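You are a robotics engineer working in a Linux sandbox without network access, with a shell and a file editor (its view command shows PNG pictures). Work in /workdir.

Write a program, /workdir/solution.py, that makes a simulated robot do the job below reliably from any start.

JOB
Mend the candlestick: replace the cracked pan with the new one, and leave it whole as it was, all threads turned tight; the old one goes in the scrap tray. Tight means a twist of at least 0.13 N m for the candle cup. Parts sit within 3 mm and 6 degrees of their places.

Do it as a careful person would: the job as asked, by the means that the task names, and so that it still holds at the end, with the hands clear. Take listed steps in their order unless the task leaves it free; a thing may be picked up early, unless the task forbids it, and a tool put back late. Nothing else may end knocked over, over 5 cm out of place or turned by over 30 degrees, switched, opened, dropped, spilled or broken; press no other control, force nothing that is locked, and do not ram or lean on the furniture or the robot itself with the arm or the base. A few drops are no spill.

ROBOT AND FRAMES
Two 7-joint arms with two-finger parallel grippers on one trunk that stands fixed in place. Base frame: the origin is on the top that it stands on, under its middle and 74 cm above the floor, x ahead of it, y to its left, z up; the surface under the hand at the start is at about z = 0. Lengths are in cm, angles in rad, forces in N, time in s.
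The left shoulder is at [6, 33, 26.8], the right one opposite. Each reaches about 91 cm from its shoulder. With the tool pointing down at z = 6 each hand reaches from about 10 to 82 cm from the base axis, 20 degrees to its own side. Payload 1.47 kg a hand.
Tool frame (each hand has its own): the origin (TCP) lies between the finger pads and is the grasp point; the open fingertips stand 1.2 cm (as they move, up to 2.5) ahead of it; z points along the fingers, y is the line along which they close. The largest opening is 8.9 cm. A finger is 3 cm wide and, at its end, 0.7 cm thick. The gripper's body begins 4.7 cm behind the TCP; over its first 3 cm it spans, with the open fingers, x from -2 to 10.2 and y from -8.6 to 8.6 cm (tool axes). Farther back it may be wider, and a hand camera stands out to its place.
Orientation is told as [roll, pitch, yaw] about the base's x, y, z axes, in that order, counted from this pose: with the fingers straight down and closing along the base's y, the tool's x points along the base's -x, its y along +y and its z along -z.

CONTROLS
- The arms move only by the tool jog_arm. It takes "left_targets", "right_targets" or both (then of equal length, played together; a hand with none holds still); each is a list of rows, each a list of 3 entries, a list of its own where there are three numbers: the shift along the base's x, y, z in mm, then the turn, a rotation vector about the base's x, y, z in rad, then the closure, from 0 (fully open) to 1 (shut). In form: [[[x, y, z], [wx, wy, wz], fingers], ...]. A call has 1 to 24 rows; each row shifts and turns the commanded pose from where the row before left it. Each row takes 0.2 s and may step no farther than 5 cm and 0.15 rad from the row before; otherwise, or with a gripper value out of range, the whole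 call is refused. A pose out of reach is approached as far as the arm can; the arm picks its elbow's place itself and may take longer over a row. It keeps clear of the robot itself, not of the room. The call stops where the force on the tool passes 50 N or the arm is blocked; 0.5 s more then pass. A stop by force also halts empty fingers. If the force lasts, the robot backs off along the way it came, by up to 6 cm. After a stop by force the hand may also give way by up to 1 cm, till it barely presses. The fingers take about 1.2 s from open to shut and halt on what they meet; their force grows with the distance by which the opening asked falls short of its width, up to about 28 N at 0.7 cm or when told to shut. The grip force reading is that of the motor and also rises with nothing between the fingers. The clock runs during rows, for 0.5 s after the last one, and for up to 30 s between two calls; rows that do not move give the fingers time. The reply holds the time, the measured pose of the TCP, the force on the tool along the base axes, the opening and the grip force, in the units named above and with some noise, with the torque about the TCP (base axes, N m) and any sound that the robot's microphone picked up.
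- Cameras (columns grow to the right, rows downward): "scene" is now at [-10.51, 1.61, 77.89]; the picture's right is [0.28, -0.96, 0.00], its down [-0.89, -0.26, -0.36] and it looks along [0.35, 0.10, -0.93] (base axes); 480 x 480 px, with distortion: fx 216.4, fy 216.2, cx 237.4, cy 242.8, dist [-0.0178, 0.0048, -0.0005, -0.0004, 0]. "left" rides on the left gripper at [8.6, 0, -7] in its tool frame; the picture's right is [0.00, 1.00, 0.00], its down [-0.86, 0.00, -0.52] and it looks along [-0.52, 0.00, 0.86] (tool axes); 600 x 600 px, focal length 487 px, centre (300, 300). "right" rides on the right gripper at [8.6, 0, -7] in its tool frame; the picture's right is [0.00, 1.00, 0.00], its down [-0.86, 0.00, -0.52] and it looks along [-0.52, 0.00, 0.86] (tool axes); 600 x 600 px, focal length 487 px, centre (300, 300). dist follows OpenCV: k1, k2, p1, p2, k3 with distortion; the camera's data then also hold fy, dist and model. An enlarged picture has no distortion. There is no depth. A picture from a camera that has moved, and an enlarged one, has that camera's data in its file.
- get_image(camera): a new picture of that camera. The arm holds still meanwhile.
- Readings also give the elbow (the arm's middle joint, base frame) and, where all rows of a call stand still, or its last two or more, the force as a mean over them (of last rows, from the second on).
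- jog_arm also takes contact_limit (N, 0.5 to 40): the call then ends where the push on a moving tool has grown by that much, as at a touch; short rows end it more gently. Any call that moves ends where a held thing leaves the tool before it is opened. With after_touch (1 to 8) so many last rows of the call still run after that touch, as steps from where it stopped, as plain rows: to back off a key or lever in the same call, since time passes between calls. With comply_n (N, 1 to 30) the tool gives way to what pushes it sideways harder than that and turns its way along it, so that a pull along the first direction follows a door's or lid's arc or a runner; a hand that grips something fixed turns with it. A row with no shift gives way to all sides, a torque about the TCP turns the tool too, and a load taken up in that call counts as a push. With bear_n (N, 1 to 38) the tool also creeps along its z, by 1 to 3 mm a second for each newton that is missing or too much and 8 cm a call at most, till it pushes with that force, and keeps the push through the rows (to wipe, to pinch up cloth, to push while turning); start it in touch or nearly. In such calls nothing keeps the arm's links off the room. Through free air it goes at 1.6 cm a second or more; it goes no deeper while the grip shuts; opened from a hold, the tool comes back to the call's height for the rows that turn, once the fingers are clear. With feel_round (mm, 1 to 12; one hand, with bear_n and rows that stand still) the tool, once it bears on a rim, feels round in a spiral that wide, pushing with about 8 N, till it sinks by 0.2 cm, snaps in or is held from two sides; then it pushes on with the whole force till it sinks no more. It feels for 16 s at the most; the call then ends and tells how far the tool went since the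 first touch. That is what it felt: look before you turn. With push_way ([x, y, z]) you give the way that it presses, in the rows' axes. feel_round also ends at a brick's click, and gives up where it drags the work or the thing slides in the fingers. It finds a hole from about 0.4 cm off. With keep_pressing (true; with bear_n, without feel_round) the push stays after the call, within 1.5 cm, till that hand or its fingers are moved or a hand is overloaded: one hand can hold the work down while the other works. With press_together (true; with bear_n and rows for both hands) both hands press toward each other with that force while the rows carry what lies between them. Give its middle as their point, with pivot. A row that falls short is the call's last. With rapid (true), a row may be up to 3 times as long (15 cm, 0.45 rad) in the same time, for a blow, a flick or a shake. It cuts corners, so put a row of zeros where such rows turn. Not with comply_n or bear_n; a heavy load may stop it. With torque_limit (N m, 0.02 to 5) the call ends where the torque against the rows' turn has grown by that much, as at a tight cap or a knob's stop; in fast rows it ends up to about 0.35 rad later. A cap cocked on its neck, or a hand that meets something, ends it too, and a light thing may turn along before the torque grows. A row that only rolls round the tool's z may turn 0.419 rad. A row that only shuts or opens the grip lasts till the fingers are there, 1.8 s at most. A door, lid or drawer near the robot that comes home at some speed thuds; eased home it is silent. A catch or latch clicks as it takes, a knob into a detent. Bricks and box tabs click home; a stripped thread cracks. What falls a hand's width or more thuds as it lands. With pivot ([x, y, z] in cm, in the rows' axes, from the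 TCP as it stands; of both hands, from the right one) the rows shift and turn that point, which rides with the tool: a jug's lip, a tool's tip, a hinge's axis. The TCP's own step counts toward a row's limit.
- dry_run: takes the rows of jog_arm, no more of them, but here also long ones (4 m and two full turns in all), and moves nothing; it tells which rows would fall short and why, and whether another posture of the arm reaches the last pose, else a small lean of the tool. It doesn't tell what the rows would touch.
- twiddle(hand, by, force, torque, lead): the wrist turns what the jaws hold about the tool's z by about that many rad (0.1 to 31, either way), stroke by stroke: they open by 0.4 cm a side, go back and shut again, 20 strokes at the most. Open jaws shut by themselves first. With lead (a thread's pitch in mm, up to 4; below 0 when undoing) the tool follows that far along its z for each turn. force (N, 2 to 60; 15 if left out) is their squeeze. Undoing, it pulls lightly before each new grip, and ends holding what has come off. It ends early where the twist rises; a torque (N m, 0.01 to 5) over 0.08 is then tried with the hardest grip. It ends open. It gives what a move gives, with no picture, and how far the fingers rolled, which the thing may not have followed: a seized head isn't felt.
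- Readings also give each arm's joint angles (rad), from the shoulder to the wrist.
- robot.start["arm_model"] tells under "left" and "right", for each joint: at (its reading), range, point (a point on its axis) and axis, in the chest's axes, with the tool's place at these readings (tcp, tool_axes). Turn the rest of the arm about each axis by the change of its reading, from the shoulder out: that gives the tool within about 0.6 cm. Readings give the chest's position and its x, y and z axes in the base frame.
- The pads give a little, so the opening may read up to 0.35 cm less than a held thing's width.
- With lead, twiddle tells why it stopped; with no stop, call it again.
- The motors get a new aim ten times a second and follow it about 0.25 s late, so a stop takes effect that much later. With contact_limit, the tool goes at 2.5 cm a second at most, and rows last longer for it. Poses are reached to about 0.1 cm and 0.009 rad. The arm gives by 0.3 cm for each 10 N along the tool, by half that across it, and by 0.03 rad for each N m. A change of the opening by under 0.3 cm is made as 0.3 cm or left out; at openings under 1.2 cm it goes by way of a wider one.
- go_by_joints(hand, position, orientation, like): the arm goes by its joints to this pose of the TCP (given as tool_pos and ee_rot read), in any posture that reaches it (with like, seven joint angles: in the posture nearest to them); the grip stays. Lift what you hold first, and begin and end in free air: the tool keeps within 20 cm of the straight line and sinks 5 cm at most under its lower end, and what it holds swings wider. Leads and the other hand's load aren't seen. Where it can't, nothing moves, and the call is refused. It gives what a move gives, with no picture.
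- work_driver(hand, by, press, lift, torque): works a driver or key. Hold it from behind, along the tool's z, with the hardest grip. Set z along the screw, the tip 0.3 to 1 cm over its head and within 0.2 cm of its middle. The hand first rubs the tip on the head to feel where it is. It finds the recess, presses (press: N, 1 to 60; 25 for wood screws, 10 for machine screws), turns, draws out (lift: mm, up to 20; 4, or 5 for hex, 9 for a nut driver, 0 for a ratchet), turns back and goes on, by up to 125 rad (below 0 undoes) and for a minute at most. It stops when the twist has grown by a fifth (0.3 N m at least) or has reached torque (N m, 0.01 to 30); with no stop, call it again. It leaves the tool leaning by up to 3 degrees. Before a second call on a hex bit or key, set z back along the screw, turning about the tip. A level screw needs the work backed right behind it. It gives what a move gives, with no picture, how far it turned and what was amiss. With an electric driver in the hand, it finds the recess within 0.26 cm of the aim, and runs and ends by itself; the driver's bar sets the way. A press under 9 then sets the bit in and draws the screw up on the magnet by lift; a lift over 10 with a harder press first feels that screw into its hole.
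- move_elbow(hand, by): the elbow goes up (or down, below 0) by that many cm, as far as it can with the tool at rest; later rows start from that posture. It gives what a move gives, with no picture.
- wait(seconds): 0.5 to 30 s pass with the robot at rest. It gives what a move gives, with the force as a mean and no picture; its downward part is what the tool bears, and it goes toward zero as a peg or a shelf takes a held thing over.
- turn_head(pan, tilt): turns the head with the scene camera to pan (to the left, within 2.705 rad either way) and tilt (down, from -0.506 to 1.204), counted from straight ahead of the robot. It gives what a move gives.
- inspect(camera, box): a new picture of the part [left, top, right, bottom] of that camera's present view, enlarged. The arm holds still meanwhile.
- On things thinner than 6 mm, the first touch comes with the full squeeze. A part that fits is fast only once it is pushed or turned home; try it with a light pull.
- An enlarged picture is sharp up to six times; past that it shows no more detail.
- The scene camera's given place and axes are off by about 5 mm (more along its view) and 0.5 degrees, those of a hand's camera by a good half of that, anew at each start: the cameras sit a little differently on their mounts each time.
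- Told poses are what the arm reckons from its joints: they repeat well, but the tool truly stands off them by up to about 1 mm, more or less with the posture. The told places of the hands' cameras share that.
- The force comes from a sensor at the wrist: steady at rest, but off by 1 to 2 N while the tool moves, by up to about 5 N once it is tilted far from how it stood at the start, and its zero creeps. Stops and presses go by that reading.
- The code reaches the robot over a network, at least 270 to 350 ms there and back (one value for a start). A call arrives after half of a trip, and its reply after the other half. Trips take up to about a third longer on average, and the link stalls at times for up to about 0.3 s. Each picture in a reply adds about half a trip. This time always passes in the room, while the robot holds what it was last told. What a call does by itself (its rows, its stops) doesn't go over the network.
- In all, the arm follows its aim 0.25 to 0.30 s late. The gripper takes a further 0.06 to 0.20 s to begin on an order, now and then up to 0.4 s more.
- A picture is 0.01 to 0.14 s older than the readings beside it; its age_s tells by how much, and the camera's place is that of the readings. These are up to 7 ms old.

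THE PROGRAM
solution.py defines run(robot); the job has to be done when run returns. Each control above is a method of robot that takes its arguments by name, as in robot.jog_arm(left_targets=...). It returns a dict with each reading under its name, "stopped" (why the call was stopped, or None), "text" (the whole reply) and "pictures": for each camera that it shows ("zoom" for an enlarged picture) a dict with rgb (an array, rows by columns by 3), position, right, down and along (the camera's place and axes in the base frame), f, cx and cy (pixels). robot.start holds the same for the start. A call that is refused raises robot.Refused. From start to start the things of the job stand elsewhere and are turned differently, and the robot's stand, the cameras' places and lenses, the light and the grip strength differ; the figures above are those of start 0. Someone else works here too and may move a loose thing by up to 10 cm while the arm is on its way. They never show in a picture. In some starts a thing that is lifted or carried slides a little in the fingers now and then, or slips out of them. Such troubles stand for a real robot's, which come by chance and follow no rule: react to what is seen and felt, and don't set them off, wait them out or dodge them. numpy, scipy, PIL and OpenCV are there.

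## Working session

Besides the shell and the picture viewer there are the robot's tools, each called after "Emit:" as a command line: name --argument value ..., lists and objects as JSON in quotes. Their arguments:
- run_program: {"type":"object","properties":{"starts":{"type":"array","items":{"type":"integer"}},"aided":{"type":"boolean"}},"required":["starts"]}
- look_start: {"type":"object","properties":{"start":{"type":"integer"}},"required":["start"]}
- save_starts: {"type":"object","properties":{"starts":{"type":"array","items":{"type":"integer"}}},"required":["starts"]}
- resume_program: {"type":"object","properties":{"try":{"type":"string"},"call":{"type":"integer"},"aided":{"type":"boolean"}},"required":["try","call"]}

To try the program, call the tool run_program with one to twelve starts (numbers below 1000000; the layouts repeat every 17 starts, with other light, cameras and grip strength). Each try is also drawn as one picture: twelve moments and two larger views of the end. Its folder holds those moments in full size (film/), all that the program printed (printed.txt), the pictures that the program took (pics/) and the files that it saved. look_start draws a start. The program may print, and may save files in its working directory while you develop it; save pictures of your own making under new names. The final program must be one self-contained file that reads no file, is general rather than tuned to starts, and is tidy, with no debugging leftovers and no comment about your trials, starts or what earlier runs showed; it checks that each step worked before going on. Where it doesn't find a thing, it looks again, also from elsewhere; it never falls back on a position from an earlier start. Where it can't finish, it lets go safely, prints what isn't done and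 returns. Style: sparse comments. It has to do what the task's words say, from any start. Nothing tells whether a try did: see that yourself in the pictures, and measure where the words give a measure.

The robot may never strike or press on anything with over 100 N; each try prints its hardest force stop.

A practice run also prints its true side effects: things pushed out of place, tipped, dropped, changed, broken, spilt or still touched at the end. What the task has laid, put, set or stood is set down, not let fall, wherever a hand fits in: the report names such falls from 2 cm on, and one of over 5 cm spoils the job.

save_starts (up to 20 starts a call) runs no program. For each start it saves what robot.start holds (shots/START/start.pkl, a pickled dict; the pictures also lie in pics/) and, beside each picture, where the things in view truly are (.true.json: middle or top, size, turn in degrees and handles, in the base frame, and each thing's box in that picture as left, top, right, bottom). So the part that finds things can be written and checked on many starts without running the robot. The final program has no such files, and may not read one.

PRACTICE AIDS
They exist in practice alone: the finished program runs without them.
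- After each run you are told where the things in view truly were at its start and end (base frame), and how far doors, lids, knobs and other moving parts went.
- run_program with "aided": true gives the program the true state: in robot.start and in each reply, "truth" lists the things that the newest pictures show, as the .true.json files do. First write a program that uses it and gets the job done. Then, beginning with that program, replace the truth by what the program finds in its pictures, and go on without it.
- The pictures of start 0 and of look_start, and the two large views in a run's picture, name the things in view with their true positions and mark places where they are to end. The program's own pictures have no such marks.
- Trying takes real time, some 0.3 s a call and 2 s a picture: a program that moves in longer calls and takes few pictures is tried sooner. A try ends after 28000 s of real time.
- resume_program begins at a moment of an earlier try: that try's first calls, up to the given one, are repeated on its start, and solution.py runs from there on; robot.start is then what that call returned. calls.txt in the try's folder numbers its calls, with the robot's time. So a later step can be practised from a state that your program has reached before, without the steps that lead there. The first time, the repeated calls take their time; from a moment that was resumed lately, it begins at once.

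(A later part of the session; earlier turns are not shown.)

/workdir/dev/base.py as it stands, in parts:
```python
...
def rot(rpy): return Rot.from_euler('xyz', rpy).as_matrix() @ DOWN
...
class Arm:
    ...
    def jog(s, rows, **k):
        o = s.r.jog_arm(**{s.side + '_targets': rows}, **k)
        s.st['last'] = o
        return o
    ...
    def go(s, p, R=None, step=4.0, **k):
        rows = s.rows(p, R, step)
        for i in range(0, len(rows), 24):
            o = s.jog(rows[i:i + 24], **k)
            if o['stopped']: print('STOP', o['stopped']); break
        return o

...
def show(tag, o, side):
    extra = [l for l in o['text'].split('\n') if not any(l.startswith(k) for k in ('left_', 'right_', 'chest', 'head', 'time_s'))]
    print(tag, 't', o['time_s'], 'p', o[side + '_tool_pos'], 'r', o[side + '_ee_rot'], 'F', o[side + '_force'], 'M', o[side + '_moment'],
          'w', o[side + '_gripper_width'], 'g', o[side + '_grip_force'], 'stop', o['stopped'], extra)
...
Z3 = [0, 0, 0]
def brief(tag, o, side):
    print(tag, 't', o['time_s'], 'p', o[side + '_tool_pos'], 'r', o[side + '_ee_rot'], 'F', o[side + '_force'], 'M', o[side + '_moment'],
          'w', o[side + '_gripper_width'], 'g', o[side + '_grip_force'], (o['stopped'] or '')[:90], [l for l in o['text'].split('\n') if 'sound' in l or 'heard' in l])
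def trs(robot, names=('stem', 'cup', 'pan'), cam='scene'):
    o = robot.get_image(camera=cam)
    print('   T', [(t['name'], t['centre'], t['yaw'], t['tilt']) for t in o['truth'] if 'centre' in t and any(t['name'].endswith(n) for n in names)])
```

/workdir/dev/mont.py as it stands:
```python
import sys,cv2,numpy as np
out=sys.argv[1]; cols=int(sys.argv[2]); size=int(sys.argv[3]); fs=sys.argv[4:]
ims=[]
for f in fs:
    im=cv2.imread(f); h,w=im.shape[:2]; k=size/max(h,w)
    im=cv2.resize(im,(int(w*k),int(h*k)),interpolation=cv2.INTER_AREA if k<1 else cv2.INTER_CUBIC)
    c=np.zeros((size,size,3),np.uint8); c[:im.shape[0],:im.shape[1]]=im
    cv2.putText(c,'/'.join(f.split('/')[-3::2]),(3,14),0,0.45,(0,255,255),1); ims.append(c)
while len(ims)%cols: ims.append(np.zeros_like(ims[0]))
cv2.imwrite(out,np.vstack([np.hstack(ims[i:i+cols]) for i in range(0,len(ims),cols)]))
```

```bash
cd /workdir; cut -c1-200 $(ls -d runs/*/ | tail -1)printed.txt | head -62
```

```text
back t 53.8 p [26.12, 0.72, 17.27] r [0.0, 0.0, -0.564] F [0.0, 0.2, -0.2] M [-0.03, 0.0, 0.0] w 4.48 g 0.1  []
[1.065, -0.187, -0.031, 2.409, -0.007, 0.918, -1.539] ["right joints allow a turn about the tool's z of: [4.712, -1.571]"]
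shut t 55.2 p [26.11, 0.71, 17.26] r [0.0, 0.0, -0.56] F [-0.1, -0.1, -0.1] M [-0.03, 0.0, -0.01] w 2.96 g 27.7  []
turn t 58.4 p [26.16, 0.88, 17.3] r [-0.002, -0.003, 1.97] F [2.1, 0.5, 5.4] M [0.12, -0.05, -0.02] w 2.88 g 27.8  []
[2.991, -1.901, -0.974, 2.262, -1.457, 2.231, -3.065] ['right hand out of reach, approached as far as the arm can: row 7 (row 7: joint 7 at its end (1 is at the shoulder); short by 0.0 cm and 0.14 rad
   T [('candlestick stem', [26.2, 0.9, 7.6], -86.0, 0), ('candle cup', [26.2, 0.9, 15.4], 74.0, 0), ('cracked pan', [26.1, 0.9, 13.4], -86.0, 0)]
back t 63.7 p [26.14, 0.73, 17.33] r [0.002, -0.005, -2.239] F [0.2, 0.0, 0.3] M [0.01, 0.02, -0.01] w 4.4 g 0.1  []
[2.653, -1.204, -1.241, 2.3, -1.08, 1.562, 0.967] ["right joints allow a turn about the tool's z of: [2.618, -4.189]"]
shut t 65.3 p [26.12, 0.78, 17.29] r [0.0, -0.005, -2.234] F [-2.1, 1.7, 0.1] M [0.05, -0.02, 0.0] w 3.0 g 27.9  []
turn t 68.6 p [26.22, 0.73, 17.4] r [0.0, -0.005, 1.971] F [0.1, 2.7, 0.2] M [-0.04, -0.04, -0.03] w 2.96 g 27.6  []
[2.981, -1.89, -0.977, 2.264, -1.449, 2.22, -3.067] ["right joints allow a turn about the tool's z of: [6.283, 0.0]"]
   T [('candlestick stem', [26.3, 0.7, 7.6], -79.0, 0), ('candle cup', [26.3, 0.7, 15.4], -45.0, 0), ('cracked pan', [26.2, 0.7, 13.4], -79.0, 0)]
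back t 73.4 p [26.17, 0.74, 17.46] r [0.009, -0.003, -2.236] F [0.4, 0.2, -0.1] M [-0.05, 0.06, -0.01] w 4.48 g 0.1  []
[2.642, -1.169, -1.244, 2.302, -1.063, 1.538, 0.953] ["right joints allow a turn about the tool's z of: [2.618, -4.189]"]
shut t 75.0 p [26.26, 0.71, 17.43] r [0.005, -0.002, -2.234] F [1.7, -2.5, 0.4] M [0.04, -0.03, 0.0] w 2.96 g 28.3  []
turn t 78.3 p [26.29, 0.69, 17.49] r [0.001, -0.003, 1.967] F [4.4, 0.2, -0.1] M [0.04, -0.1, -0.02] w 2.96 g 27.9  []
[2.978, -1.881, -0.979, 2.26, -1.442, 2.215, -3.065] ["right joints allow a turn about the tool's z of: [6.283, 0.0]"]
   T [('candlestick stem', [26.3, 0.7, 7.6], -78.0, 0), ('candle cup', [26.3, 0.7, 15.5], -165.0, 0), ('cracked pan', [26.2, 0.8, 13.4], -78.0, 0)]
back t 83.1 p [26.15, 0.7, 17.47] r [0.005, -0.005, -2.236] F [-0.2, 0.0, 0.1] M [0.0, -0.03, 0.0] w 4.44 g 0.0  []
[2.634, -1.154, -1.246, 2.304, -1.051, 1.524, 0.944] ["right joints allow a turn about the tool's z of: [2.618, -4.189]"]
shut t 84.7 p [26.22, 0.68, 17.52] r [0.007, -0.004, -2.232] F [1.5, -2.0, 0.6] M [-0.06, -0.07, -0.03] w 2.88 g 27.8  []
turn t 88.1 p [26.12, 0.75, 17.64] r [-0.004, -0.009, 1.964] F [1.4, 4.1, 0.0] M [0.17, -0.14, 0.01] w 2.88 g 28.2  []
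[2.974, -1.874, -0.979, 2.264, -1.436, 2.206, -3.058] ["right joints allow a turn about the tool's z of: [6.283, 0.0]"]
   T [('candlestick stem', [26.2, 0.8, 7.6], -76.0, 0), ('candle cup', [26.2, 0.7, 15.6], 75.0, 1), ('cracked pan', [26.1, 0.8, 13.4], -76.0, 0)]
back t 93.7 p [26.12, 0.74, 17.62] r [0.005, 0.0, -2.234] F [-0.2, 0.1, 0.3] M [0.0, -0.02, -0.01] w 4.4 g 0.0  []
[2.623, -1.133, -1.244, 2.306, -1.037, 1.506, 0.934] ["right joints allow a turn about the tool's z of: [2.618, -4.189]"]
shut t 95.3 p [26.13, 0.75, 17.65] r [0.002, 0.002, -2.231] F [0.3, -0.4, 0.3] M [0.01, 0.02, -0.01] w 2.96 g 27.8  []
turn t 98.6 p [26.12, 0.77, 17.76] r [0.004, -0.007, 1.97] F [-0.7, 3.9, 0.8] M [0.06, -0.1, -0.01] w 2.96 g 28.2  []
[2.976, -1.868, -0.979, 2.257, -1.428, 2.204, -3.063] ["right joints allow a turn about the tool's z of: [6.283, 0.0]"]
   T [('candlestick stem', [26.1, 0.7, 7.6], -75.0, 0), ('candle cup', [26.1, 0.7, 15.7], -44.0, 0), ('cracked pan', [26.1, 0.8, 13.4], -75.0, 0)]
pull t 100.6 p [26.09, 0.84, 17.74] r [0.002, -0.004, 1.976] F [0.2, 2.8, -0.2] M [-0.03, 0.0, -0.03] w 2.96 g 27.7 stopped in row 3 (right hand): the force on the tool changed by as much as was asked
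   T [('candlestick stem', [26.1, 0.8, 7.6], -75.0, 0), ('candle cup', [26.1, 0.7, 15.7], -43.0, 0), ('cracked pan', [26.0, 0.8, 13.4], -75.0, 0)]
down t 102.0 p [26.09, 0.74, 17.78] r [0.002, -0.009, 1.977] F [-1.7, 4.3, 0.4] M [0.04, -0.03, 0.01] w 2.96 g 27.3  []
back t 106.8 p [26.14, 0.64, 17.75] r [-0.001, -0.003, -2.236] F [-0.4, -0.1, 0.3] M [0.02, -0.04, 0.0] w 4.48 g 0.0  []
[2.611, -1.121, -1.243, 2.307, -1.021, 1.492, 0.925] ["right joints allow a turn about the tool's z of: [2.618, -4.189]"]
shut t 108.2 p [26.06, 0.72, 17.8] r [0.0, -0.007, -2.232] F [-2.0, 1.7, -0.2] M [0.02, 0.01, 0.01] w 2.96 g 28.0  []
turn t 111.6 p [26.18, 0.67, 17.91] r [0.003, -0.011, 1.967] F [-1.9, 3.7, 1.4] M [0.0, -0.08, 0.0] w 2.96 g 27.6  []
[2.974, -1.868, -0.974, 2.257, -1.424, 2.206, -3.063] ["right joints allow a turn about the tool's z of: [6.283, 0.0]"]
   T [('candlestick stem', [26.1, 0.7, 7.6], -75.0, 0), ('candle cup', [26.2, 0.6, 15.8], -165.0, 0), ('cracked pan', [26.1, 0.7, 13.4], -75.0, 0)]
pull t 113.5 p [26.11, 0.71, 17.9] r [0.001, -0.009, 1.974] F [-1.5, 2.9, 0.0] M [0.02, -0.03, 0.01] w 2.96 g 27.8 stopped in row 4 (right hand): the force on the tool changed by as much as was asked;
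   T [('candlestick stem', [26.1, 0.7, 7.6], -75.0, 0), ('candle cup', [26.1, 0.7, 15.8], -165.0, 0), ('cracked pan', [26.1, 0.7, 13.4], -75.0, 0)]
down t 114.9 p [26.12, 0.72, 17.89] r [0.003, -0.005, 1.972] F [-2.5, 3.3, 0.8] M [0.16, -0.06, 0.02] w 2.96 g 27.9  []
back t 119.7 p [26.26, 0.66, 17.89] r [0.007, -0.002, -2.236] F [-0.1, 0.3, -0.1] M [-0.04, -0.01, 0.0] w 4.48 g 0.0  []
[2.625, -1.141, -1.237, 2.3, -1.038, 1.522, 0.935] ["right joints allow a turn about the tool's z of: [2.618, -4.189]"]
shut t 121.3 p [26.11, 0.69, 17.92] r [0.003, 0.0, -2.231] F [-2.0, 2.7, -0.1] M [0.05, 0.05, -0.01] w 2.84 g 27.8  []
turn t 124.8 p [26.18, 0.56, 17.94] r [0.009, -0.003, 1.973] F [-2.9, 0.3, -1.1] M [0.06, 0.13, -0.01] w 2.84 g 27.8  []
[2.981, -1.871, -0.969, 2.251, -1.421, 2.218, -3.063] ["right joints allow a turn about the tool's z of: [6.283, 0.0]"]
   T [('candlestick stem', [26.1, 0.6, 7.6], -74.0, 0), ('candle cup', [26.1, 0.6, 15.8], 76.0, 0), ('cracked pan', [26.1, 0.7, 13.4], -74.0, 0)]
pull t 127.8 p [26.2, 0.58, 18.22] r [0.009, -0.003, 1.973] F [-2.9, -0.5, -2.3] M [-0.05, 0.11, -0.01] w 2.84 g 27.9  []
   T [('candlestick stem', [26.1, 0.6, 7.6], -74.0, 0), ('candle cup', [26.2, 0.6, 16.1], 76.0, 0), ('cracked pan', [26.1, 0.7, 13.4], -74.0, 0)]
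up t 130.2 p [26.24, 0.59, 21.3] r [0.004, -0.004, 1.967] F [0.0, -0.3, -1.1] M [0.03, 0.0, -0.01] w 2.84 g 28.3  []
away t 134.0 p [29.92, -25.06, 25.12] r [-0.007, 0.002, 0.003] F [0.0, 0.0, -1.2] M [-0.01, 0.0, 0.0] w 2.84 g 28.1  []
touch t 142.6 p [28.06, 13.94, 3.46] r [0.0, 0.003, -0.005] F [-0.3, -0.4, 0.7] M [0.08, -0.02, 0.0] w 8.84 g 0.5 stopped in row 10 (left hand): the force on the tool changed by as much as was asked; 
touch t 147.7 p [27.99, 13.96, 4.02] r [-0.002, 0.003, -0.005] F [-0.3, -0.2, 0.9] M [0.06, -0.03, 0.0] w 7.16 g 0.1 stopped in row 4 (left hand): the force on the tool changed by as much as was asked
touch t 154.5 p [28.01, 14.01, 3.01] r [-0.002, 0.002, -0.005] F [-0.1, -0.3, 0.3] M [0.05, -0.04, 0.0] w 5.76 g 0.0 stopped in row 14 (left hand): the force on the tool changed by as much as was aske
touch t 160.9 p [28.01, 14.02, 3.24] r [-0.002, 0.002, -0.005] F [-0.3, -0.5, 0.5] M [0.06, -0.04, 0.0] w 4.44 g 0.1 stopped in row 12 (left hand): the force on the tool changed by as much as was aske
touch t 167.0 p [28.02, 13.96, 3.36] r [-0.002, 0.002, -0.005] F [-0.2, -0.1, 0.1] M [0.03, -0.02, 0.0] w 3.04 g 0.4 stopped in row 10 (left hand): the force on the tool changed by as much as was aske
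touch t 173.2 p [28.01, 14.02, 3.4] r [-0.004, 0.002, -0.005] F [-0.2, -0.2, 0.1] M [0.04, -0.02, 0.0] w 1.96 g 0.3 stopped in row 10 (left hand): the force on the tool changed by as much as was asked
touch t 179.6 p [28.02, 13.99, 3.31] r [-0.004, 0.002, -0.005] F [-0.3, -0.3, 0.0] M [0.04, -0.04, 0.01] w 0.0 g 22.6 stopped in row 11 (left hand): the force on the tool changed by as much as was ask
fine t 181.6 p [28.02, 13.98, 7.05] r [-0.003, 0.0, -0.007] F [-0.1, -0.2, -0.2] M [0.04, -0.02, 0.0] w 0.0 g 22.5  []
fine t 182.6 p [28.03, 13.97, 7.03] r [-0.004, 0.002, -0.005] F [-0.2, -0.2, -0.2] M [0.04, -0.03, 0.0] w 0.0 g 22.9  []
fine t 183.6 p [28.05, 13.97, 6.93] r [-0.004, 0.002, -0.005] F [-0.1, -0.3, 0.0] M [0.06, -0.02, 0.0] w 0.0 g 22.1  []
```

```bash
cd /workdir; grep -n "134.0" runs/007_start3/calls.txt; cat dev/base.py > solution.py; cat >> solution.py <<'E'

def run(robot):
    st = {'last': robot.start}
    L, Rr = Arm(robot, 'left', st), Arm(robot, 'right', st)
    Rr.grip = 1
    def fine(A, p, R=None):
        A.go(p, R); return A.go(p, R)
    def grip(A, g):
        A.grip = g; return A.jog([[Z3, Z3, g]])
    D = rot([0, 0, 0])
    A = L
    c = np.array([26.1, 0.63, 0])
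    A.grip = 0.15
    A.go([30, 10, 24], D); fine(A, c + [0, 0, 22], D); robot.get_image(camera='left')
    fine(A, c + [0, 0, 15.0], D); robot.get_image(camera='left')
    brief('shut', grip(A, 1), 'left'); robot.get_image(camera='left')
    brief('lift', A.go(c + [0, 0, 18], step=0.3, contact_limit=3), 'left'); trs(robot, cam='left')
    A.go([23.7, -21.5 + 8, 18]); Rr.go([40, -40, 30]); A.go([23.7, -21.5, 8], rot([0, 0, -0.17])); robot.get_image(camera='left')
    brief('set', A.go([23.7, -21.5, 3.0], step=0.3, contact_limit=3), 'left'); trs(robot, cam='left')
    brief('open', grip(A, 0.22), 'left'); trs(robot, cam='left')
    A.go(A.p + [0, 0, 20]); fine(A, c + [0, 0, 19], D); robot.get_image(camera='left'); robot.inspect(camera='left', box=[200, 200, 400, 400])
    A.go([24.9, 20.3, 20]); A.grip = 0.15; fine(A, [24.9, 20.3, 8], D); robot.get_image(camera='left')
    brief('down', fine(A, [24.9, 20.3, 3.25], D), 'left'); print(st['last']['left_joint angles'])
    brief('shut', grip(A, 1), 'left'); robot.get_image(camera='left')
    brief('up', A.go([24.9, 20.3, 20]), 'left'); trs(robot, cam='left')
    brief('over', fine(A, c + [0, 0, 17.2], D), 'left'); trs(robot, cam='left')
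    brief('set', A.go(c + [0, 0, 14.5], step=0.2, contact_limit=3), 'left'); trs(robot, cam='left')
    brief('open', grip(A, 0.22), 'left'); trs(robot, cam='left')
    A.go(A.p + [0, 0, 8]); A.go([35, 25, 30])
    A = Rr
    A.go([30, -10, 25], D)
    brief('over', fine(A, c + [0, 0, 19.5], D), 'right'); trs(robot, cam='right')
    brief('set', A.go(c + [0, 0, 17.2], step=0.2, contact_limit=3), 'right'); trs(robot, cam='right')
E
```

```text
84:84 134.0 s jog_arm
```

Emit:
resume_program --try "007_start3" --call 84 --aided true

```text
start 3: the program ran to its end; ended at 200 s after 49 calls; force stops 0; side effects: cs cup is still touched; picture: runs/008_start3/film.png
truly, at the start (base frame, cm): candlestick stem middle [26.1, 0.7, 7.6], turned -90.0 degrees; new pan middle [24.9, 20.3, 1.6], turned -100.0 degrees; red candle middle [26.1, 0.7, 21.0], turned -90.0 degrees; candle cup middle [26.1, 0.7, 15.3], turned -90.0 degrees; cracked pan middle [26.1, 0.7, 13.4], turned -90.0 degrees; scrap tray top [23.7, -21.5, 1.3], turned -100.0 degrees; candlestick project board middle [30.8, -4.5, 1.5], turned -100.0 degrees; scrap tray middle [23.7, -21.5, 2.2], turned -100.0 degrees; candlestick leaflet middle [61.5, -3.0, 13.3], turned -91.0 degrees
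truly, at the end (base frame, cm): candlestick stem middle [26.1, 0.6, 7.6], turned -74.0 degrees; new pan middle [26.1, 0.6, 13.4], turned -101.0 degrees; red candle middle [40.1, 14.1, 6.8], turned -89.0 degrees; candle cup middle [26.1, 0.6, 15.8], turned -36.0 degrees; cracked pan middle [23.6, -21.6, 2.0], turned -84.0 degrees; scrap tray top [23.7, -21.5, 1.3], turned -100.0 degrees; candlestick project board middle [30.8, -4.5, 1.5], turned -100.0 degrees; scrap tray middle [23.7, -21.5, 2.2], turned -100.0 degrees; candlestick leaflet middle [61.5, -3.0, 13.3], turned -91.0 degrees
13]
shut t 175.9 p [24.87, 20.29, 3.24] r [0.0, 0.002, 0.005] F [-0.3, -0.2, 0.1] M [0.05, -0.04, 0.01] w 5.68 g 27.3  []
up t 178.1 p [24.9, 20.3, 19.96] r [0.0, 0.002, 0.004] F [-0.4, -0.4, -0.7] M [0.08, -0.06, 0.0] w 5.68 g 27.2  []
   T [('candlestick stem', [26.1, 0.6, 7.6], -74.0, 0), ('new pan', [24.9, 20.3, 18.4], -101.0, 0), ('candle cup', [40.0, -40.0, 27.8], -37.0, 0), ('cracked pan', [23.6, -21.6, 2.0], -84.0, 0)]
over t 181.5 p [26.14, 0.65, 17.19] r [0.0, 0.004, -0.003] F [-0.1, -0.2, -0.5] M [0.03, -0.03, 0.0] w 5.68 g 27.4  []
   T [('candlestick stem', [26.1, 0.6, 7.6], -74.0, 0), ('new pan', [26.1, 0.6, 15.6], -101.0, 0), ('candle cup', [40.0, -40.0, 27.8], -37.0, 0), ('cracked pan', [23.6, -21.6, 2.0], -84.0, 0)]
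STOP stopped in row 14 (left hand): the force on the tool changed by as much as was asked; the commanded pose now lies on the row's line, as far along as the tool got
set t 185.5 p [26.15, 0.67, 15.02] r [0.002, 0.004, -0.002] F [-0.4, -0.1, 0.5] M [0.06, -0.04, 0.0] w 5.68 g 27.4 stopped in row 14 (left hand): the force on the tool changed by as much as was asked; the  []
   T [('candlestick stem', [26.1, 0.6, 7.6], -74.0, 0), ('new pan', [26.1, 0.6, 13.4], -101.0, 0), ('candle cup', [40.0, -40.0, 27.8], -37.0, 0), ('cracked pan', [23.6, -21.6, 2.0], -84.0, 0)]
open t 187.3 p [26.15, 0.67, 15.02] r [0.002, 0.004, -0.002] F [-0.2, -0.3, -0.1] M [0.05, -0.03, 0.0] w 6.96 g 0.1  []
   T [('candlestick stem', [26.1, 0.6, 7.6], -74.0, 0), ('new pan', [26.1, 0.7, 13.4], -101.0, 0), ('candle cup', [40.0, -40.0, 27.8], -37.0, 0), ('cracked pan', [23.6, -21.6, 2.0], -84.0, 0)]
over t 196.5 p [26.1, 0.59, 19.54] r [0.002, 0.004, 0.002] F [0.3, 0.0, -0.9] M [0.0, 0.03, -0.01] w 2.84 g 27.4  []
   T [('candlestick stem', [26.1, 0.6, 7.6], -74.0, 0), ('new pan', [26.1, 0.7, 13.4], -101.0, 0), ('candle cup', [26.1, 0.6, 17.4], -36.0, 0), ('cracked pan', [23.6, -21.6, 2.0], -84.0, 0)]
STOP stopped in row 10 (right hand): the force on the tool changed by as much as was asked; the commanded pose now lies on the row's line, as far along as the tool got
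set t 199.7 p [26.06, 0.59, 17.96] r [0.002, 0.002, 0.002] F [-0.1, 0.1, 0.1] M [-0.05, -0.06, 0.0] w 2.84 g 27.7 stopped in row 10 (right hand): the force on the tool changed by as much as was asked; the []
   T [('candlestick stem', [26.1, 0.6, 7.6], -74.0, 0), ('new pan', [26.1, 0.6, 13.4], -101.0, 0), ('candle cup', [26.1, 0.6, 15.8], -36.0, 0), ('cracked pan', [23.6, -21.6, 2.0], -84.0, 0)]
```

```bash
cd /workdir; D=$(ls -d runs/*/ | tail -1); cut -c1-260 ${D}printed.txt | head -12; python3 dev/mont.py pics/m.png 5 380 $(ls $D/pics/*.png | grep -v 000_| grep -v scene | tail -15)
```

```text
shut t 145.0 p [26.15, 0.61, 15.06] r [-0.007, -0.004, 0.004] F [-0.2, -0.2, -0.1] M [0.03, -0.04, 0.0] w 5.6 g 26.9  []
lift t 148.2 p [26.13, 0.63, 17.92] r [-0.007, -0.004, 0.004] F [-0.4, -0.2, -0.4] M [0.04, -0.07, 0.0] w 5.6 g 27.1  []
   T [('candlestick stem', [26.1, 0.6, 7.6], -74.0, 0), ('new pan', [24.9, 20.3, 1.6], -100.0, 0), ('candle cup', [30.0, -25.0, 22.9], -36.0, 0), ('cracked pan', [26.0, 0.6, 16.3], -74.0, 0)]
STOP stopped in row 17 (left hand): the force on the tool changed by as much as was asked; the commanded pose now lies on the row's line, as far along as the tool got
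set t 158.7 p [23.73, -21.55, 3.64] r [-0.002, 0.003, -0.167] F [-0.1, -0.4, 0.2] M [0.04, -0.03, 0.01] w 5.6 g 27.0 stopped in row 17 (left hand): the force on the tool changed by as much as was asked; the  []
   T [('candlestick stem', [26.1, 0.6, 7.6], -74.0, 0), ('new pan', [24.9, 20.3, 1.6], -100.0, 0), ('candle cup', [40.0, -40.0, 27.8], -37.0, 0), ('cracked pan', [23.6, -21.6, 2.0], -84.0, 0)]
open t 160.5 p [23.73, -21.55, 3.63] r [-0.002, 0.005, -0.167] F [-0.2, -0.3, -0.1] M [0.05, -0.03, 0.01] w 6.92 g 0.0  []
   T [('candlestick stem', [26.1, 0.6, 7.6], -74.0, 0), ('new pan', [24.9, 20.3, 1.6], -100.0, 0), ('candle cup', [40.0, -40.0, 27.8], -37.0, 0), ('cracked pan', [23.6, -21.6, 2.0], -84.0, 0)]
down t 173.8 p [24.87, 20.29, 3.23] r [-0.002, 0.0, 0.005] F [-0.3, -0.3, -0.3] M [0.04, -0.04, 0.01] w 7.6 g 0.1  []
[0.88, -0.396, -0.421, 3.087, -0.37, 0.445, -2.313]
shut t 175.9 p [24.87, 20.29, 3.24] r [0.0, 0.002, 0.005] F [-0.3, -0.2, 0.1] M [0.05, -0.04, 0.01] w 5.68 g 27.3  []
up t 178.1 p [24.9, 20.3, 19.96] r [0.0, 0.002, 0.004] F [-0.4, -0.4, -0.7] M [0.08, -0.06, 0.0] w 5.68 g 27.2  []
```

View /workdir/pics/m.png

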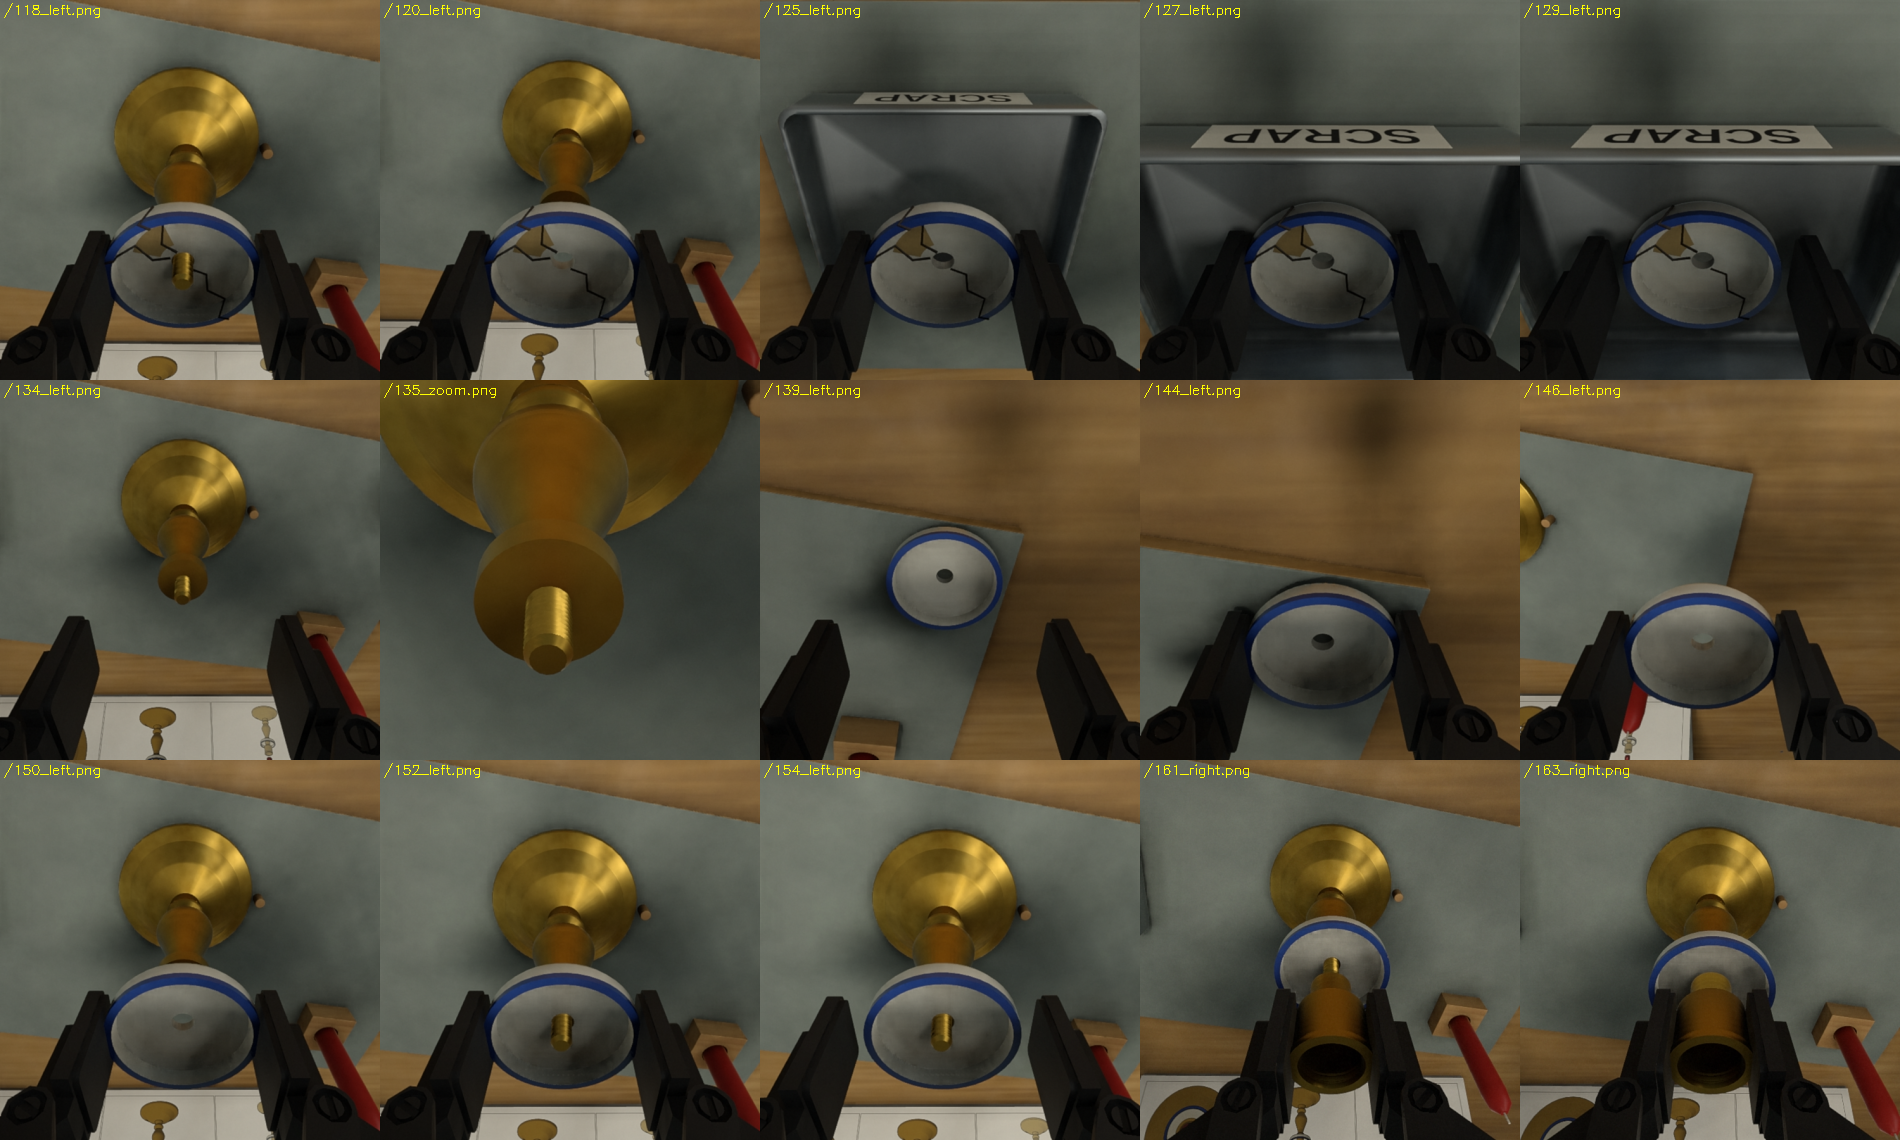

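```bash
cd /workdir; tail -2 runs/008_start3/calls.txt; cat dev/base.py > solution.py; cat >> solution.py <<'E'

def run(robot):
    st = {'last': robot.start}
    L, Rr = Arm(robot, 'left', st), Arm(robot, 'right', st)
    A = Rr; A.grip = 1
    print(robot.start['right_joint angles'])
    def roll(a, dz=0.0, step=0.4, **k):
        n = int(np.ceil(abs(a) / step))
        return A.jog([[[0, 0, dz * 10 / n], [0, 0, a / n], A.grip]] * n, **k)
    for s in range(10):
        if s == 2:
            brief('press', A.jog([[Z3, Z3, 1.0]] * 8, bear_n=15, keep_pressing=True), 'right')
            for i in range(3):
                brief('  pturn', A.jog([[Z3, [0, 0, -0.03], 1.0]] * 4 + [[Z3, Z3, 1.0]] * 4), 'right')
            A.jog([[[0,0,2], [0, 0, 0.36], 1.0]] if 0 else [[[0,0,0.5], [0, 0, 0.12], 1.0]]*3)
        y0 = st['last']['right_ee_rot'][2]
        o = roll(-3.8, -0.125 * 3.8 / 6.283 - 0.03, step=0.2, torque_limit=0.08); brief('turn', o, 'right'); print(o['right_joint angles'])
        trs(robot, ('stem', 'cup', 'new pan'))
        if o['stopped']: print(o['text']); break
        A.grip = 0.5; A.jog([[Z3, Z3, A.grip]])
        o = roll(3.8, 0.03); brief('back', o, 'right')
        A.grip = 1; brief('shut', A.jog([[Z3, Z3, 1.0]]), 'right')
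    brief('still', A.jog([[Z3, Z3, 1.0]] * 6), 'right')
E
```

```text
132 199.7 s jog_arm
133 200.0 s get_image
```

Emit:
resume_program --try "008_start3" --call 132 --aided true

```text
start 3: the program ran to its end; ended at 291 s after 38 calls; force stops 0; side effects: cs cup is still touched; picture: runs/009_start3/film.png
truly, at the start (base frame, cm): candlestick stem middle [26.1, 0.7, 7.6], turned -90.0 degrees; new pan middle [24.9, 20.3, 1.6], turned -100.0 degrees; red candle middle [26.1, 0.7, 21.0], turned -90.0 degrees; candle cup middle [26.1, 0.7, 15.3], turned -90.0 degrees; cracked pan middle [26.1, 0.7, 13.4], turned -90.0 degrees; scrap tray top [23.7, -21.5, 1.3], turned -100.0 degrees; candlestick project board middle [30.8, -4.5, 1.5], turned -100.0 degrees; scrap tray middle [23.7, -21.5, 2.2], turned -100.0 degrees; candlestick leaflet middle [61.5, -3.0, 13.3], turned -91.0 degrees
truly, at the end (base frame, cm): candlestick stem middle [26.0, 0.6, 7.6], turned -76.0 degrees; new pan middle [26.0, 0.6, 13.4], turned -135.0 degrees; red candle middle [40.1, 14.1, 6.8], turned -89.0 degrees; candle cup middle [26.0, 0.6, 15.3], turned -27.0 degrees; cracked pan middle [23.6, -21.5, 2.0], turned -84.0 degrees; scrap tray top [23.7, -21.5, 1.3], turned -100.0 degrees; candlestick project board middle [30.8, -4.5, 1.5], turned -100.0 degrees; scrap tray middle [23.7, -21.5, 2.2], turned -100.0 degrees; candlestick leaflet middle [61.5, -3.0, 13.3], turned -91.0 degrees
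4, 16.53] r [0.002, 0.002, 2.476] F [2.6, 0.3, 2.4] M [-0.16, -0.1, 0.01] w 2.92 g 28.0  []
[2.389, -0.618, -1.248, 2.379, -0.668, 1.094, 2.224]
   T [('candlestick stem', [26.1, 0.6, 7.6], -74.0, 0), ('new pan', [26.0, 0.7, 13.4], -107.0, 1), ('candle cup', [26.1, 0.6, 15.4], -45.0, 0)]
back t 269.1 p [26.06, 0.66, 16.45] r [0.005, 0.004, 0.002] F [0.2, 0.4, -0.1] M [-0.07, 0.02, -0.01] w 4.4 g 0.0  []
shut t 270.9 p [26.0, 0.65, 16.54] r [0.005, 0.0, -0.003] F [0.0, 1.1, 2.6] M [-0.01, 0.0, -0.03] w 2.92 g 27.5  []
turn t 277.5 p [26.1, 0.59, 16.55] r [0.0, 0.0, 2.476] F [1.0, -3.1, 8.6] M [-0.03, 0.09, -0.02] w 2.88 g 28.3  []
[2.391, -0.63, -1.246, 2.381, -0.679, 1.098, 2.231]
   T [('candlestick stem', [26.0, 0.6, 7.6], -75.0, 0), ('new pan', [25.9, 0.7, 13.4], -178.0, 0), ('candle cup', [26.0, 0.6, 15.3], 102.0, 0)]
back t 282.6 p [26.0, 0.57, 16.37] r [0.004, 0.003, 0.005] F [-0.3, -0.9, 4.2] M [-0.09, -0.01, -0.03] w 4.52 g 0.6  []
shut t 284.2 p [26.06, 0.62, 16.54] r [0.0, 0.0, -0.004] F [-0.5, -2.3, 8.5] M [-0.02, 0.04, 0.02] w 2.92 g 27.3  []
turn t 288.4 p [26.01, 0.62, 16.51] r [-0.004, 0.0, -2.33] F [-0.8, 0.4, 2.6] M [-0.22, -0.27, 0.01] w 2.84 g 25.9 stopped in row 13 (right hand): the torque grew by the amount asked; the commanded pose is []
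[2.545, -0.955, -1.285, 2.347, -0.937, 1.325, 0.949]
   T [('candlestick stem', [26.0, 0.6, 7.6], -76.0, 0), ('new pan', [26.0, 0.6, 13.4], -135.0, 0), ('candle cup', [26.0, 0.6, 15.3], -27.0, 0)]
time_s: 288.4
left_tool_pos: [35.05, 24.96, 30.02]
left_ee_rot: [0.0, 0.004, -0.002]
left_force: [-0.2, -0.2, -0.3]
left_moment: [0.03, -0.02, 0.0]
left_gripper_width: 6.96
left_grip_force: 0.1
left_joint angles: [0.892, -0.698, -0.454, 2.365, -0.286, 1.431, -2.569]
left_elbow: [-1.81, 46.32, 52.29]
right_tool_pos: [26.01, 0.62, 16.51]
right_ee_rot: [-0.004, 0.0, -2.33]
right_force: [-0.8, 0.4, 2.6]
right_moment: [-0.22, -0.27, 0.01]
right_gripper_width: 2.84
right_grip_force: 25.9
right_joint angles: [2.545, -0.955, -1.285, 2.347, -0.937, 1.325, 0.949]
right_elbow: [27.9, -41.81, 44.92]
right joints allow a turn about the tool's z of: [2.618, -4.189]
chest position: [0.01, -0.0, 26.82]
chest axes: [[1.0, 0.0, 0.0], [0.0, 1.0, 0.0], [0.0, 0.0, 1.0]]
head pan, tilt: [0.077, 1.114]
stopped in row 13 (right hand): the torque grew by the amount asked; the commanded pose is now the measured one
still t 290.8 p [26.01, 0.62, 16.53] r [-0.002, 0.0, -2.332] F [0.3, -0.9, 1.6] M [0.08, 0.25, -0.04] w 2.84 g 25.5  []
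```

```bash
cd /workdir; D=$(ls -d runs/*/ | tail -1); cut -c1-200 ${D}printed.txt | head -34
```

```text
[2.684, -1.307, -1.201, 2.293, -1.127, 1.658, -1.236]
turn t 204.7 p [26.12, 0.59, 17.86] r [0.0, 0.002, 2.482] F [2.5, -1.4, 3.0] M [0.0, -0.08, 0.0] w 2.84 g 27.2  []
[2.328, -0.579, -1.183, 2.367, -0.606, 1.101, 2.176]
   T [('candlestick stem', [26.1, 0.6, 7.6], -74.0, 0), ('new pan', [26.1, 0.6, 13.4], -101.0, 0), ('candle cup', [26.1, 0.6, 15.7], 106.0, 0)]
back t 209.9 p [26.04, 0.62, 17.77] r [0.002, 0.0, 0.003] F [0.1, 0.3, 0.1] M [-0.04, 0.01, 0.0] w 4.4 g 0.0  []
shut t 211.5 p [26.02, 0.59, 17.78] r [0.002, 0.001, 0.003] F [0.0, -0.1, 0.0] M [0.0, 0.0, -0.04] w 2.88 g 28.2  []
turn t 217.3 p [26.08, 0.59, 17.71] r [0.0, 0.002, 2.475] F [1.9, 0.0, 3.0] M [-0.03, -0.1, 0.01] w 2.88 g 27.7  []
[2.337, -0.586, -1.192, 2.368, -0.616, 1.101, 2.19]
   T [('candlestick stem', [26.1, 0.6, 7.6], -74.0, 0), ('new pan', [26.0, 0.6, 13.4], -101.0, 0), ('candle cup', [26.1, 0.6, 15.6], -113.0, 0)]
back t 222.0 p [26.05, 0.63, 17.6] r [0.005, 0.001, 0.004] F [0.1, 0.2, -0.2] M [-0.03, 0.0, -0.01] w 4.4 g 0.0  []
shut t 223.4 p [26.05, 0.6, 17.58] r [0.005, 0.001, 0.002] F [0.2, -0.7, 0.2] M [-0.02, 0.02, -0.03] w 2.92 g 28.0  []
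press t 225.8 p [26.06, 0.62, 17.58] r [0.005, 0.002, 0.0] F [-1.1, -5.3, 14.7] M [-0.19, 0.06, -0.04] w 2.92 g 27.9  []
  pturn t 228.2 p [26.06, 0.64, 17.58] r [0.005, 0.0, -0.121] F [-1.0, -5.6, 14.3] M [-0.17, 0.06, 0.0] w 2.92 g 27.8  []
  pturn t 230.6 p [26.06, 0.65, 17.58] r [0.005, 0.0, -0.243] F [-0.6, -5.5, 14.7] M [-0.17, 0.1, 0.0] w 2.92 g 27.5  []
  pturn t 233.0 p [26.05, 0.66, 17.57] r [0.005, -0.002, -0.359] F [-0.8, -5.0, 14.5] M [-0.26, 0.08, 0.0] w 2.92 g 28.8  []
turn t 239.8 p [26.07, 0.72, 17.51] r [0.0, 0.002, 2.482] F [-0.3, -4.9, 15.5] M [-0.19, 0.05, 0.01] w 2.88 g 27.5  []
[2.363, -0.604, -1.211, 2.367, -0.637, 1.107, 2.201]
   T [('candlestick stem', [26.1, 0.7, 7.6], -74.0, 0), ('new pan', [26.1, 0.7, 13.4], -101.0, 0), ('candle cup', [26.1, 0.7, 15.6], 30.0, 0)]
back t 244.8 p [26.05, 0.62, 16.79] r [0.005, 0.001, 0.003] F [-0.1, -0.2, 0.0] M [0.03, -0.02, -0.01] w 4.4 g 0.1  []
shut t 246.4 p [26.08, 0.68, 16.8] r [0.005, 0.001, -0.002] F [-0.2, 2.8, -0.1] M [-0.03, -0.04, -0.02] w 2.88 g 27.1  []
turn t 252.2 p [26.05, 0.67, 16.72] r [0.002, -0.002, 2.478] F [1.8, 2.8, 1.2] M [-0.09, 0.01, 0.01] w 2.88 g 27.7  []
[2.381, -0.609, -1.237, 2.377, -0.654, 1.091, 2.213]
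   T [('candlestick stem', [26.1, 0.7, 7.6], -74.0, 0), ('new pan', [26.0, 0.7, 13.4], -101.0, 0), ('candle cup', [26.1, 0.7, 15.5], 173.0, 0)]
back t 256.8 p [25.99, 0.58, 16.59] r [0.007, -0.004, -0.001] F [-0.3, -0.1, 0.2] M [0.02, -0.06, -0.01] w 4.4 g 0.0  []
shut t 258.2 p [25.99, 0.66, 16.59] r [0.007, -0.004, 0.0] F [-0.3, 2.8, -0.1] M [0.0, -0.03, -0.02] w 2.92 g 28.0  []
turn t 264.1 p [26.09, 0.64, 16.53] r [0.002, 0.002, 2.476] F [2.6, 0.3, 2.4] M [-0.16, -0.1, 0.01] w 2.92 g 28.0  []
[2.389, -0.618, -1.248, 2.379, -0.668, 1.094, 2.224]
   T [('candlestick stem', [26.1, 0.6, 7.6], -74.0, 0), ('new pan', [26.0, 0.7, 13.4], -107.0, 1), ('candle cup', [26.1, 0.6, 15.4], -45.0, 0)]
back t 269.1 p [26.06, 0.66, 16.45] r [0.005, 0.004, 0.002] F [0.2, 0.4, -0.1] M [-0.07, 0.02, -0.01] w 4.4 g 0.0  []
shut t 270.9 p [26.0, 0.65, 16.54] r [0.005, 0.0, -0.003] F [0.0, 1.1, 2.6] M [-0.01, 0.0, -0.03] w 2.92 g 27.5  []
turn t 277.5 p [26.1, 0.59, 16.55] r [0.0, 0.0, 2.476] F [1.0, -3.1, 8.6] M [-0.03, 0.09, -0.02] w 2.88 g 28.3  []
[2.391, -0.63, -1.246, 2.381, -0.679, 1.098, 2.231]
   T [('candlestick stem', [26.0, 0.6, 7.6], -75.0, 0), ('new pan', [25.9, 0.7, 13.4], -178.0, 0), ('candle cup', [26.0, 0.6, 15.3], 102.0, 0)]
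back t 282.6 p [26.0, 0.57, 16.37] r [0.004, 0.003, 0.005] F [-0.3, -0.9, 4.2] M [-0.09, -0.01, -0.03] w 4.52 g 0.6  []
```

```bash
cd /workdir; cat dev/base.py > solution.py; cat >> solution.py <<'E'

def run(robot):
    st = {'last': robot.start}
    L, Rr = Arm(robot, 'left', st), Arm(robot, 'right', st)
    A = Rr; A.grip = 1
    def roll(a, dz=0.0, step=0.4, still=0, **k):
        n = int(np.ceil(abs(a) / step))
        return A.jog([[[0, 0, dz * 10 / n], [0, 0, a / n], A.grip]] * n + [[Z3, Z3, A.grip]] * still, **k)
    def regrip(a):
        A.grip = 0.5; A.jog([[Z3, Z3, A.grip]]); brief('open', roll(a, still=3), 'right'); A.grip = 1; brief('shut', A.jog([[Z3, Z3, 1.0]]), 'right')
    regrip(0.26)
    for i in range(12):
        brief('turn', roll(-0.1, still=3), 'right')
        trs(robot, ('stem', 'cup'))
    brief('undo', roll(0.8, still=3), 'right'); trs(robot, ('stem', 'cup'))
    for lim in (0.08, 0.15, 0.2):
        brief('tl%s' % lim, roll(-1.1, step=0.05, torque_limit=lim), 'right'); brief('  still', A.jog([[Z3, Z3, 1.0]] * 4), 'right'); trs(robot, ('stem', 'cup'))
        brief('undo', roll(0.7, still=3), 'right'); trs(robot, ('stem', 'cup'))
    o = robot.twiddle(hand='right', by=3, force=15, torque=0.22, lead=1.25); st['last'] = o; show('tw', o, 'right'); trs(robot, ('stem', 'cup'))
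E
```

```text
(no output)
```

Emit:
resume_program --try "004_start3" --call 39 --aided true

```text
start 3: the program ran to its end; ended at 120 s after 46 calls; force stops 0; side effects: none; picture: runs/010_start3/film.png
truly, at the start (base frame, cm): candlestick stem middle [26.1, 0.7, 7.6], turned -90.0 degrees; new pan middle [24.9, 20.3, 1.6], turned -100.0 degrees; red candle middle [26.1, 0.7, 21.0], turned -90.0 degrees; candle cup middle [26.1, 0.7, 15.3], turned -90.0 degrees; cracked pan middle [26.1, 0.7, 13.4], turned -90.0 degrees; scrap tray top [23.7, -21.5, 1.3], turned -100.0 degrees; candlestick project board middle [30.8, -4.5, 1.5], turned -100.0 degrees; scrap tray middle [23.7, -21.5, 2.2], turned -100.0 degrees; candlestick leaflet middle [61.5, -3.0, 13.3], turned -91.0 degrees
truly, at the end (base frame, cm): candlestick stem middle [25.7, 0.7, 7.6], turned -96.0 degrees; new pan middle [24.9, 20.3, 1.6], turned -100.0 degrees; red candle middle [40.1, 14.1, 6.8], turned -89.0 degrees; candle cup middle [25.7, 0.7, 15.3], turned -109.0 degrees; cracked pan middle [25.7, 0.7, 13.4], turned -96.0 degrees; scrap tray top [23.7, -21.5, 1.3], turned -100.0 degrees; candlestick project board middle [30.8, -4.5, 1.5], turned -100.0 degrees; scrap tray middle [23.7, -21.5, 2.2], turned -100.0 degrees; candlestick leaflet middle [61.5, -3.0, 13.3], turned -91.0 degrees
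.0, 0.0, 0.1] F [-1.7, -2.6, -0.1] M [0.07, -0.02, -0.06] w 2.88 g 28.2  []
   T [('candlestick stem', [25.9, 0.7, 7.6], -87.0, 0), ('candle cup', [25.9, 0.7, 15.3], -106.0, 0)]
tl0.08 t 83.3 p [26.13, 0.68, 17.15] r [0.0, 0.002, 0.094] F [-0.8, -1.6, 0.1] M [0.02, 0.0, -0.26] w 2.84 g 27.7 stopped in row 2 (right hand): the torque grew by the amount asked; the commanded pose is  []
  still t 84.9 p [26.13, 0.68, 17.16] r [0.0, 0.002, 0.098] F [0.8, -1.5, 0.1] M [0.02, -0.04, -0.12] w 2.84 g 28.3  []
   T [('candlestick stem', [25.9, 0.6, 7.6], -85.0, 0), ('candle cup', [25.9, 0.6, 15.3], -104.0, 0)]
undo t 87.1 p [26.01, 0.72, 17.16] r [0.0, 0.002, 0.8] F [-3.1, -0.6, 0.9] M [0.05, -0.03, -0.03] w 2.88 g 28.2  []
   T [('candlestick stem', [25.9, 0.6, 7.6], -78.0, 0), ('candle cup', [25.9, 0.6, 15.3], -64.0, 0)]
tl0.15 t 90.5 p [26.08, 0.66, 17.17] r [0.002, 0.002, 0.466] F [-0.6, -0.1, -0.2] M [-0.01, -0.09, -0.14] w 2.88 g 28.2 stopped in row 7 (right hand): the torque grew by the amount asked; the commanded pose is  []
  still t 92.1 p [26.08, 0.66, 17.17] r [0.002, 0.002, 0.473] F [-0.5, 0.2, 0.0] M [-0.02, -0.07, -0.04] w 2.88 g 28.2  []
   T [('candlestick stem', [25.9, 0.6, 7.6], -78.0, 0), ('candle cup', [25.9, 0.6, 15.3], -82.0, 0)]
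undo t 94.8 p [26.12, 0.66, 17.17] r [0.0, 0.002, 1.175] F [2.5, 0.7, -0.1] M [0.0, 0.03, 0.0] w 2.88 g 27.8  []
   T [('candlestick stem', [26.0, 0.4, 7.6], -81.0, 0), ('candle cup', [26.0, 0.4, 15.3], -42.0, 0)]
tl0.2 t 101.3 p [25.98, 0.7, 17.12] r [0.0, 0.004, 0.119] F [-1.1, 0.7, 0.3] M [-0.01, -0.05, -0.18] w 2.84 g 28.0 stopped in row 22 (right hand): the torque grew by the amount asked; the commanded pose is []
  still t 102.9 p [25.98, 0.7, 17.13] r [0.0, 0.003, 0.124] F [-0.3, 0.7, 0.8] M [0.03, -0.08, -0.06] w 2.84 g 27.7  []
   T [('candlestick stem', [25.7, 0.7, 7.6], -95.0, 0), ('candle cup', [25.7, 0.7, 15.3], -102.0, 0)]
undo t 105.1 p [25.91, 0.78, 17.2] r [0.003, 0.0, 0.834] F [-0.3, 3.2, -0.1] M [0.0, 0.04, -0.03] w 2.84 g 27.5  []
   T [('candlestick stem', [25.7, 0.6, 7.6], -95.0, 0), ('candle cup', [25.7, 0.6, 15.3], -61.0, 0)]
tw t 119.0 p [25.9, 0.83, 17.14] r [0.0, 0.001, 0.571] F [-0.2, -0.1, -0.1] M [0.02, -0.05, -0.01] w 4.28 g 0.0 stop the twist at the wrist rose to the torque asked for ['fingers rolled: 0.541', 'strokes: 2', 'stopped: the twist at the wrist rose to the torque asked for']
   T [('candlestick stem', [25.7, 0.7, 7.6], -96.0, 0), ('candle cup', [25.7, 0.7, 15.3], -109.0, 0)]
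```

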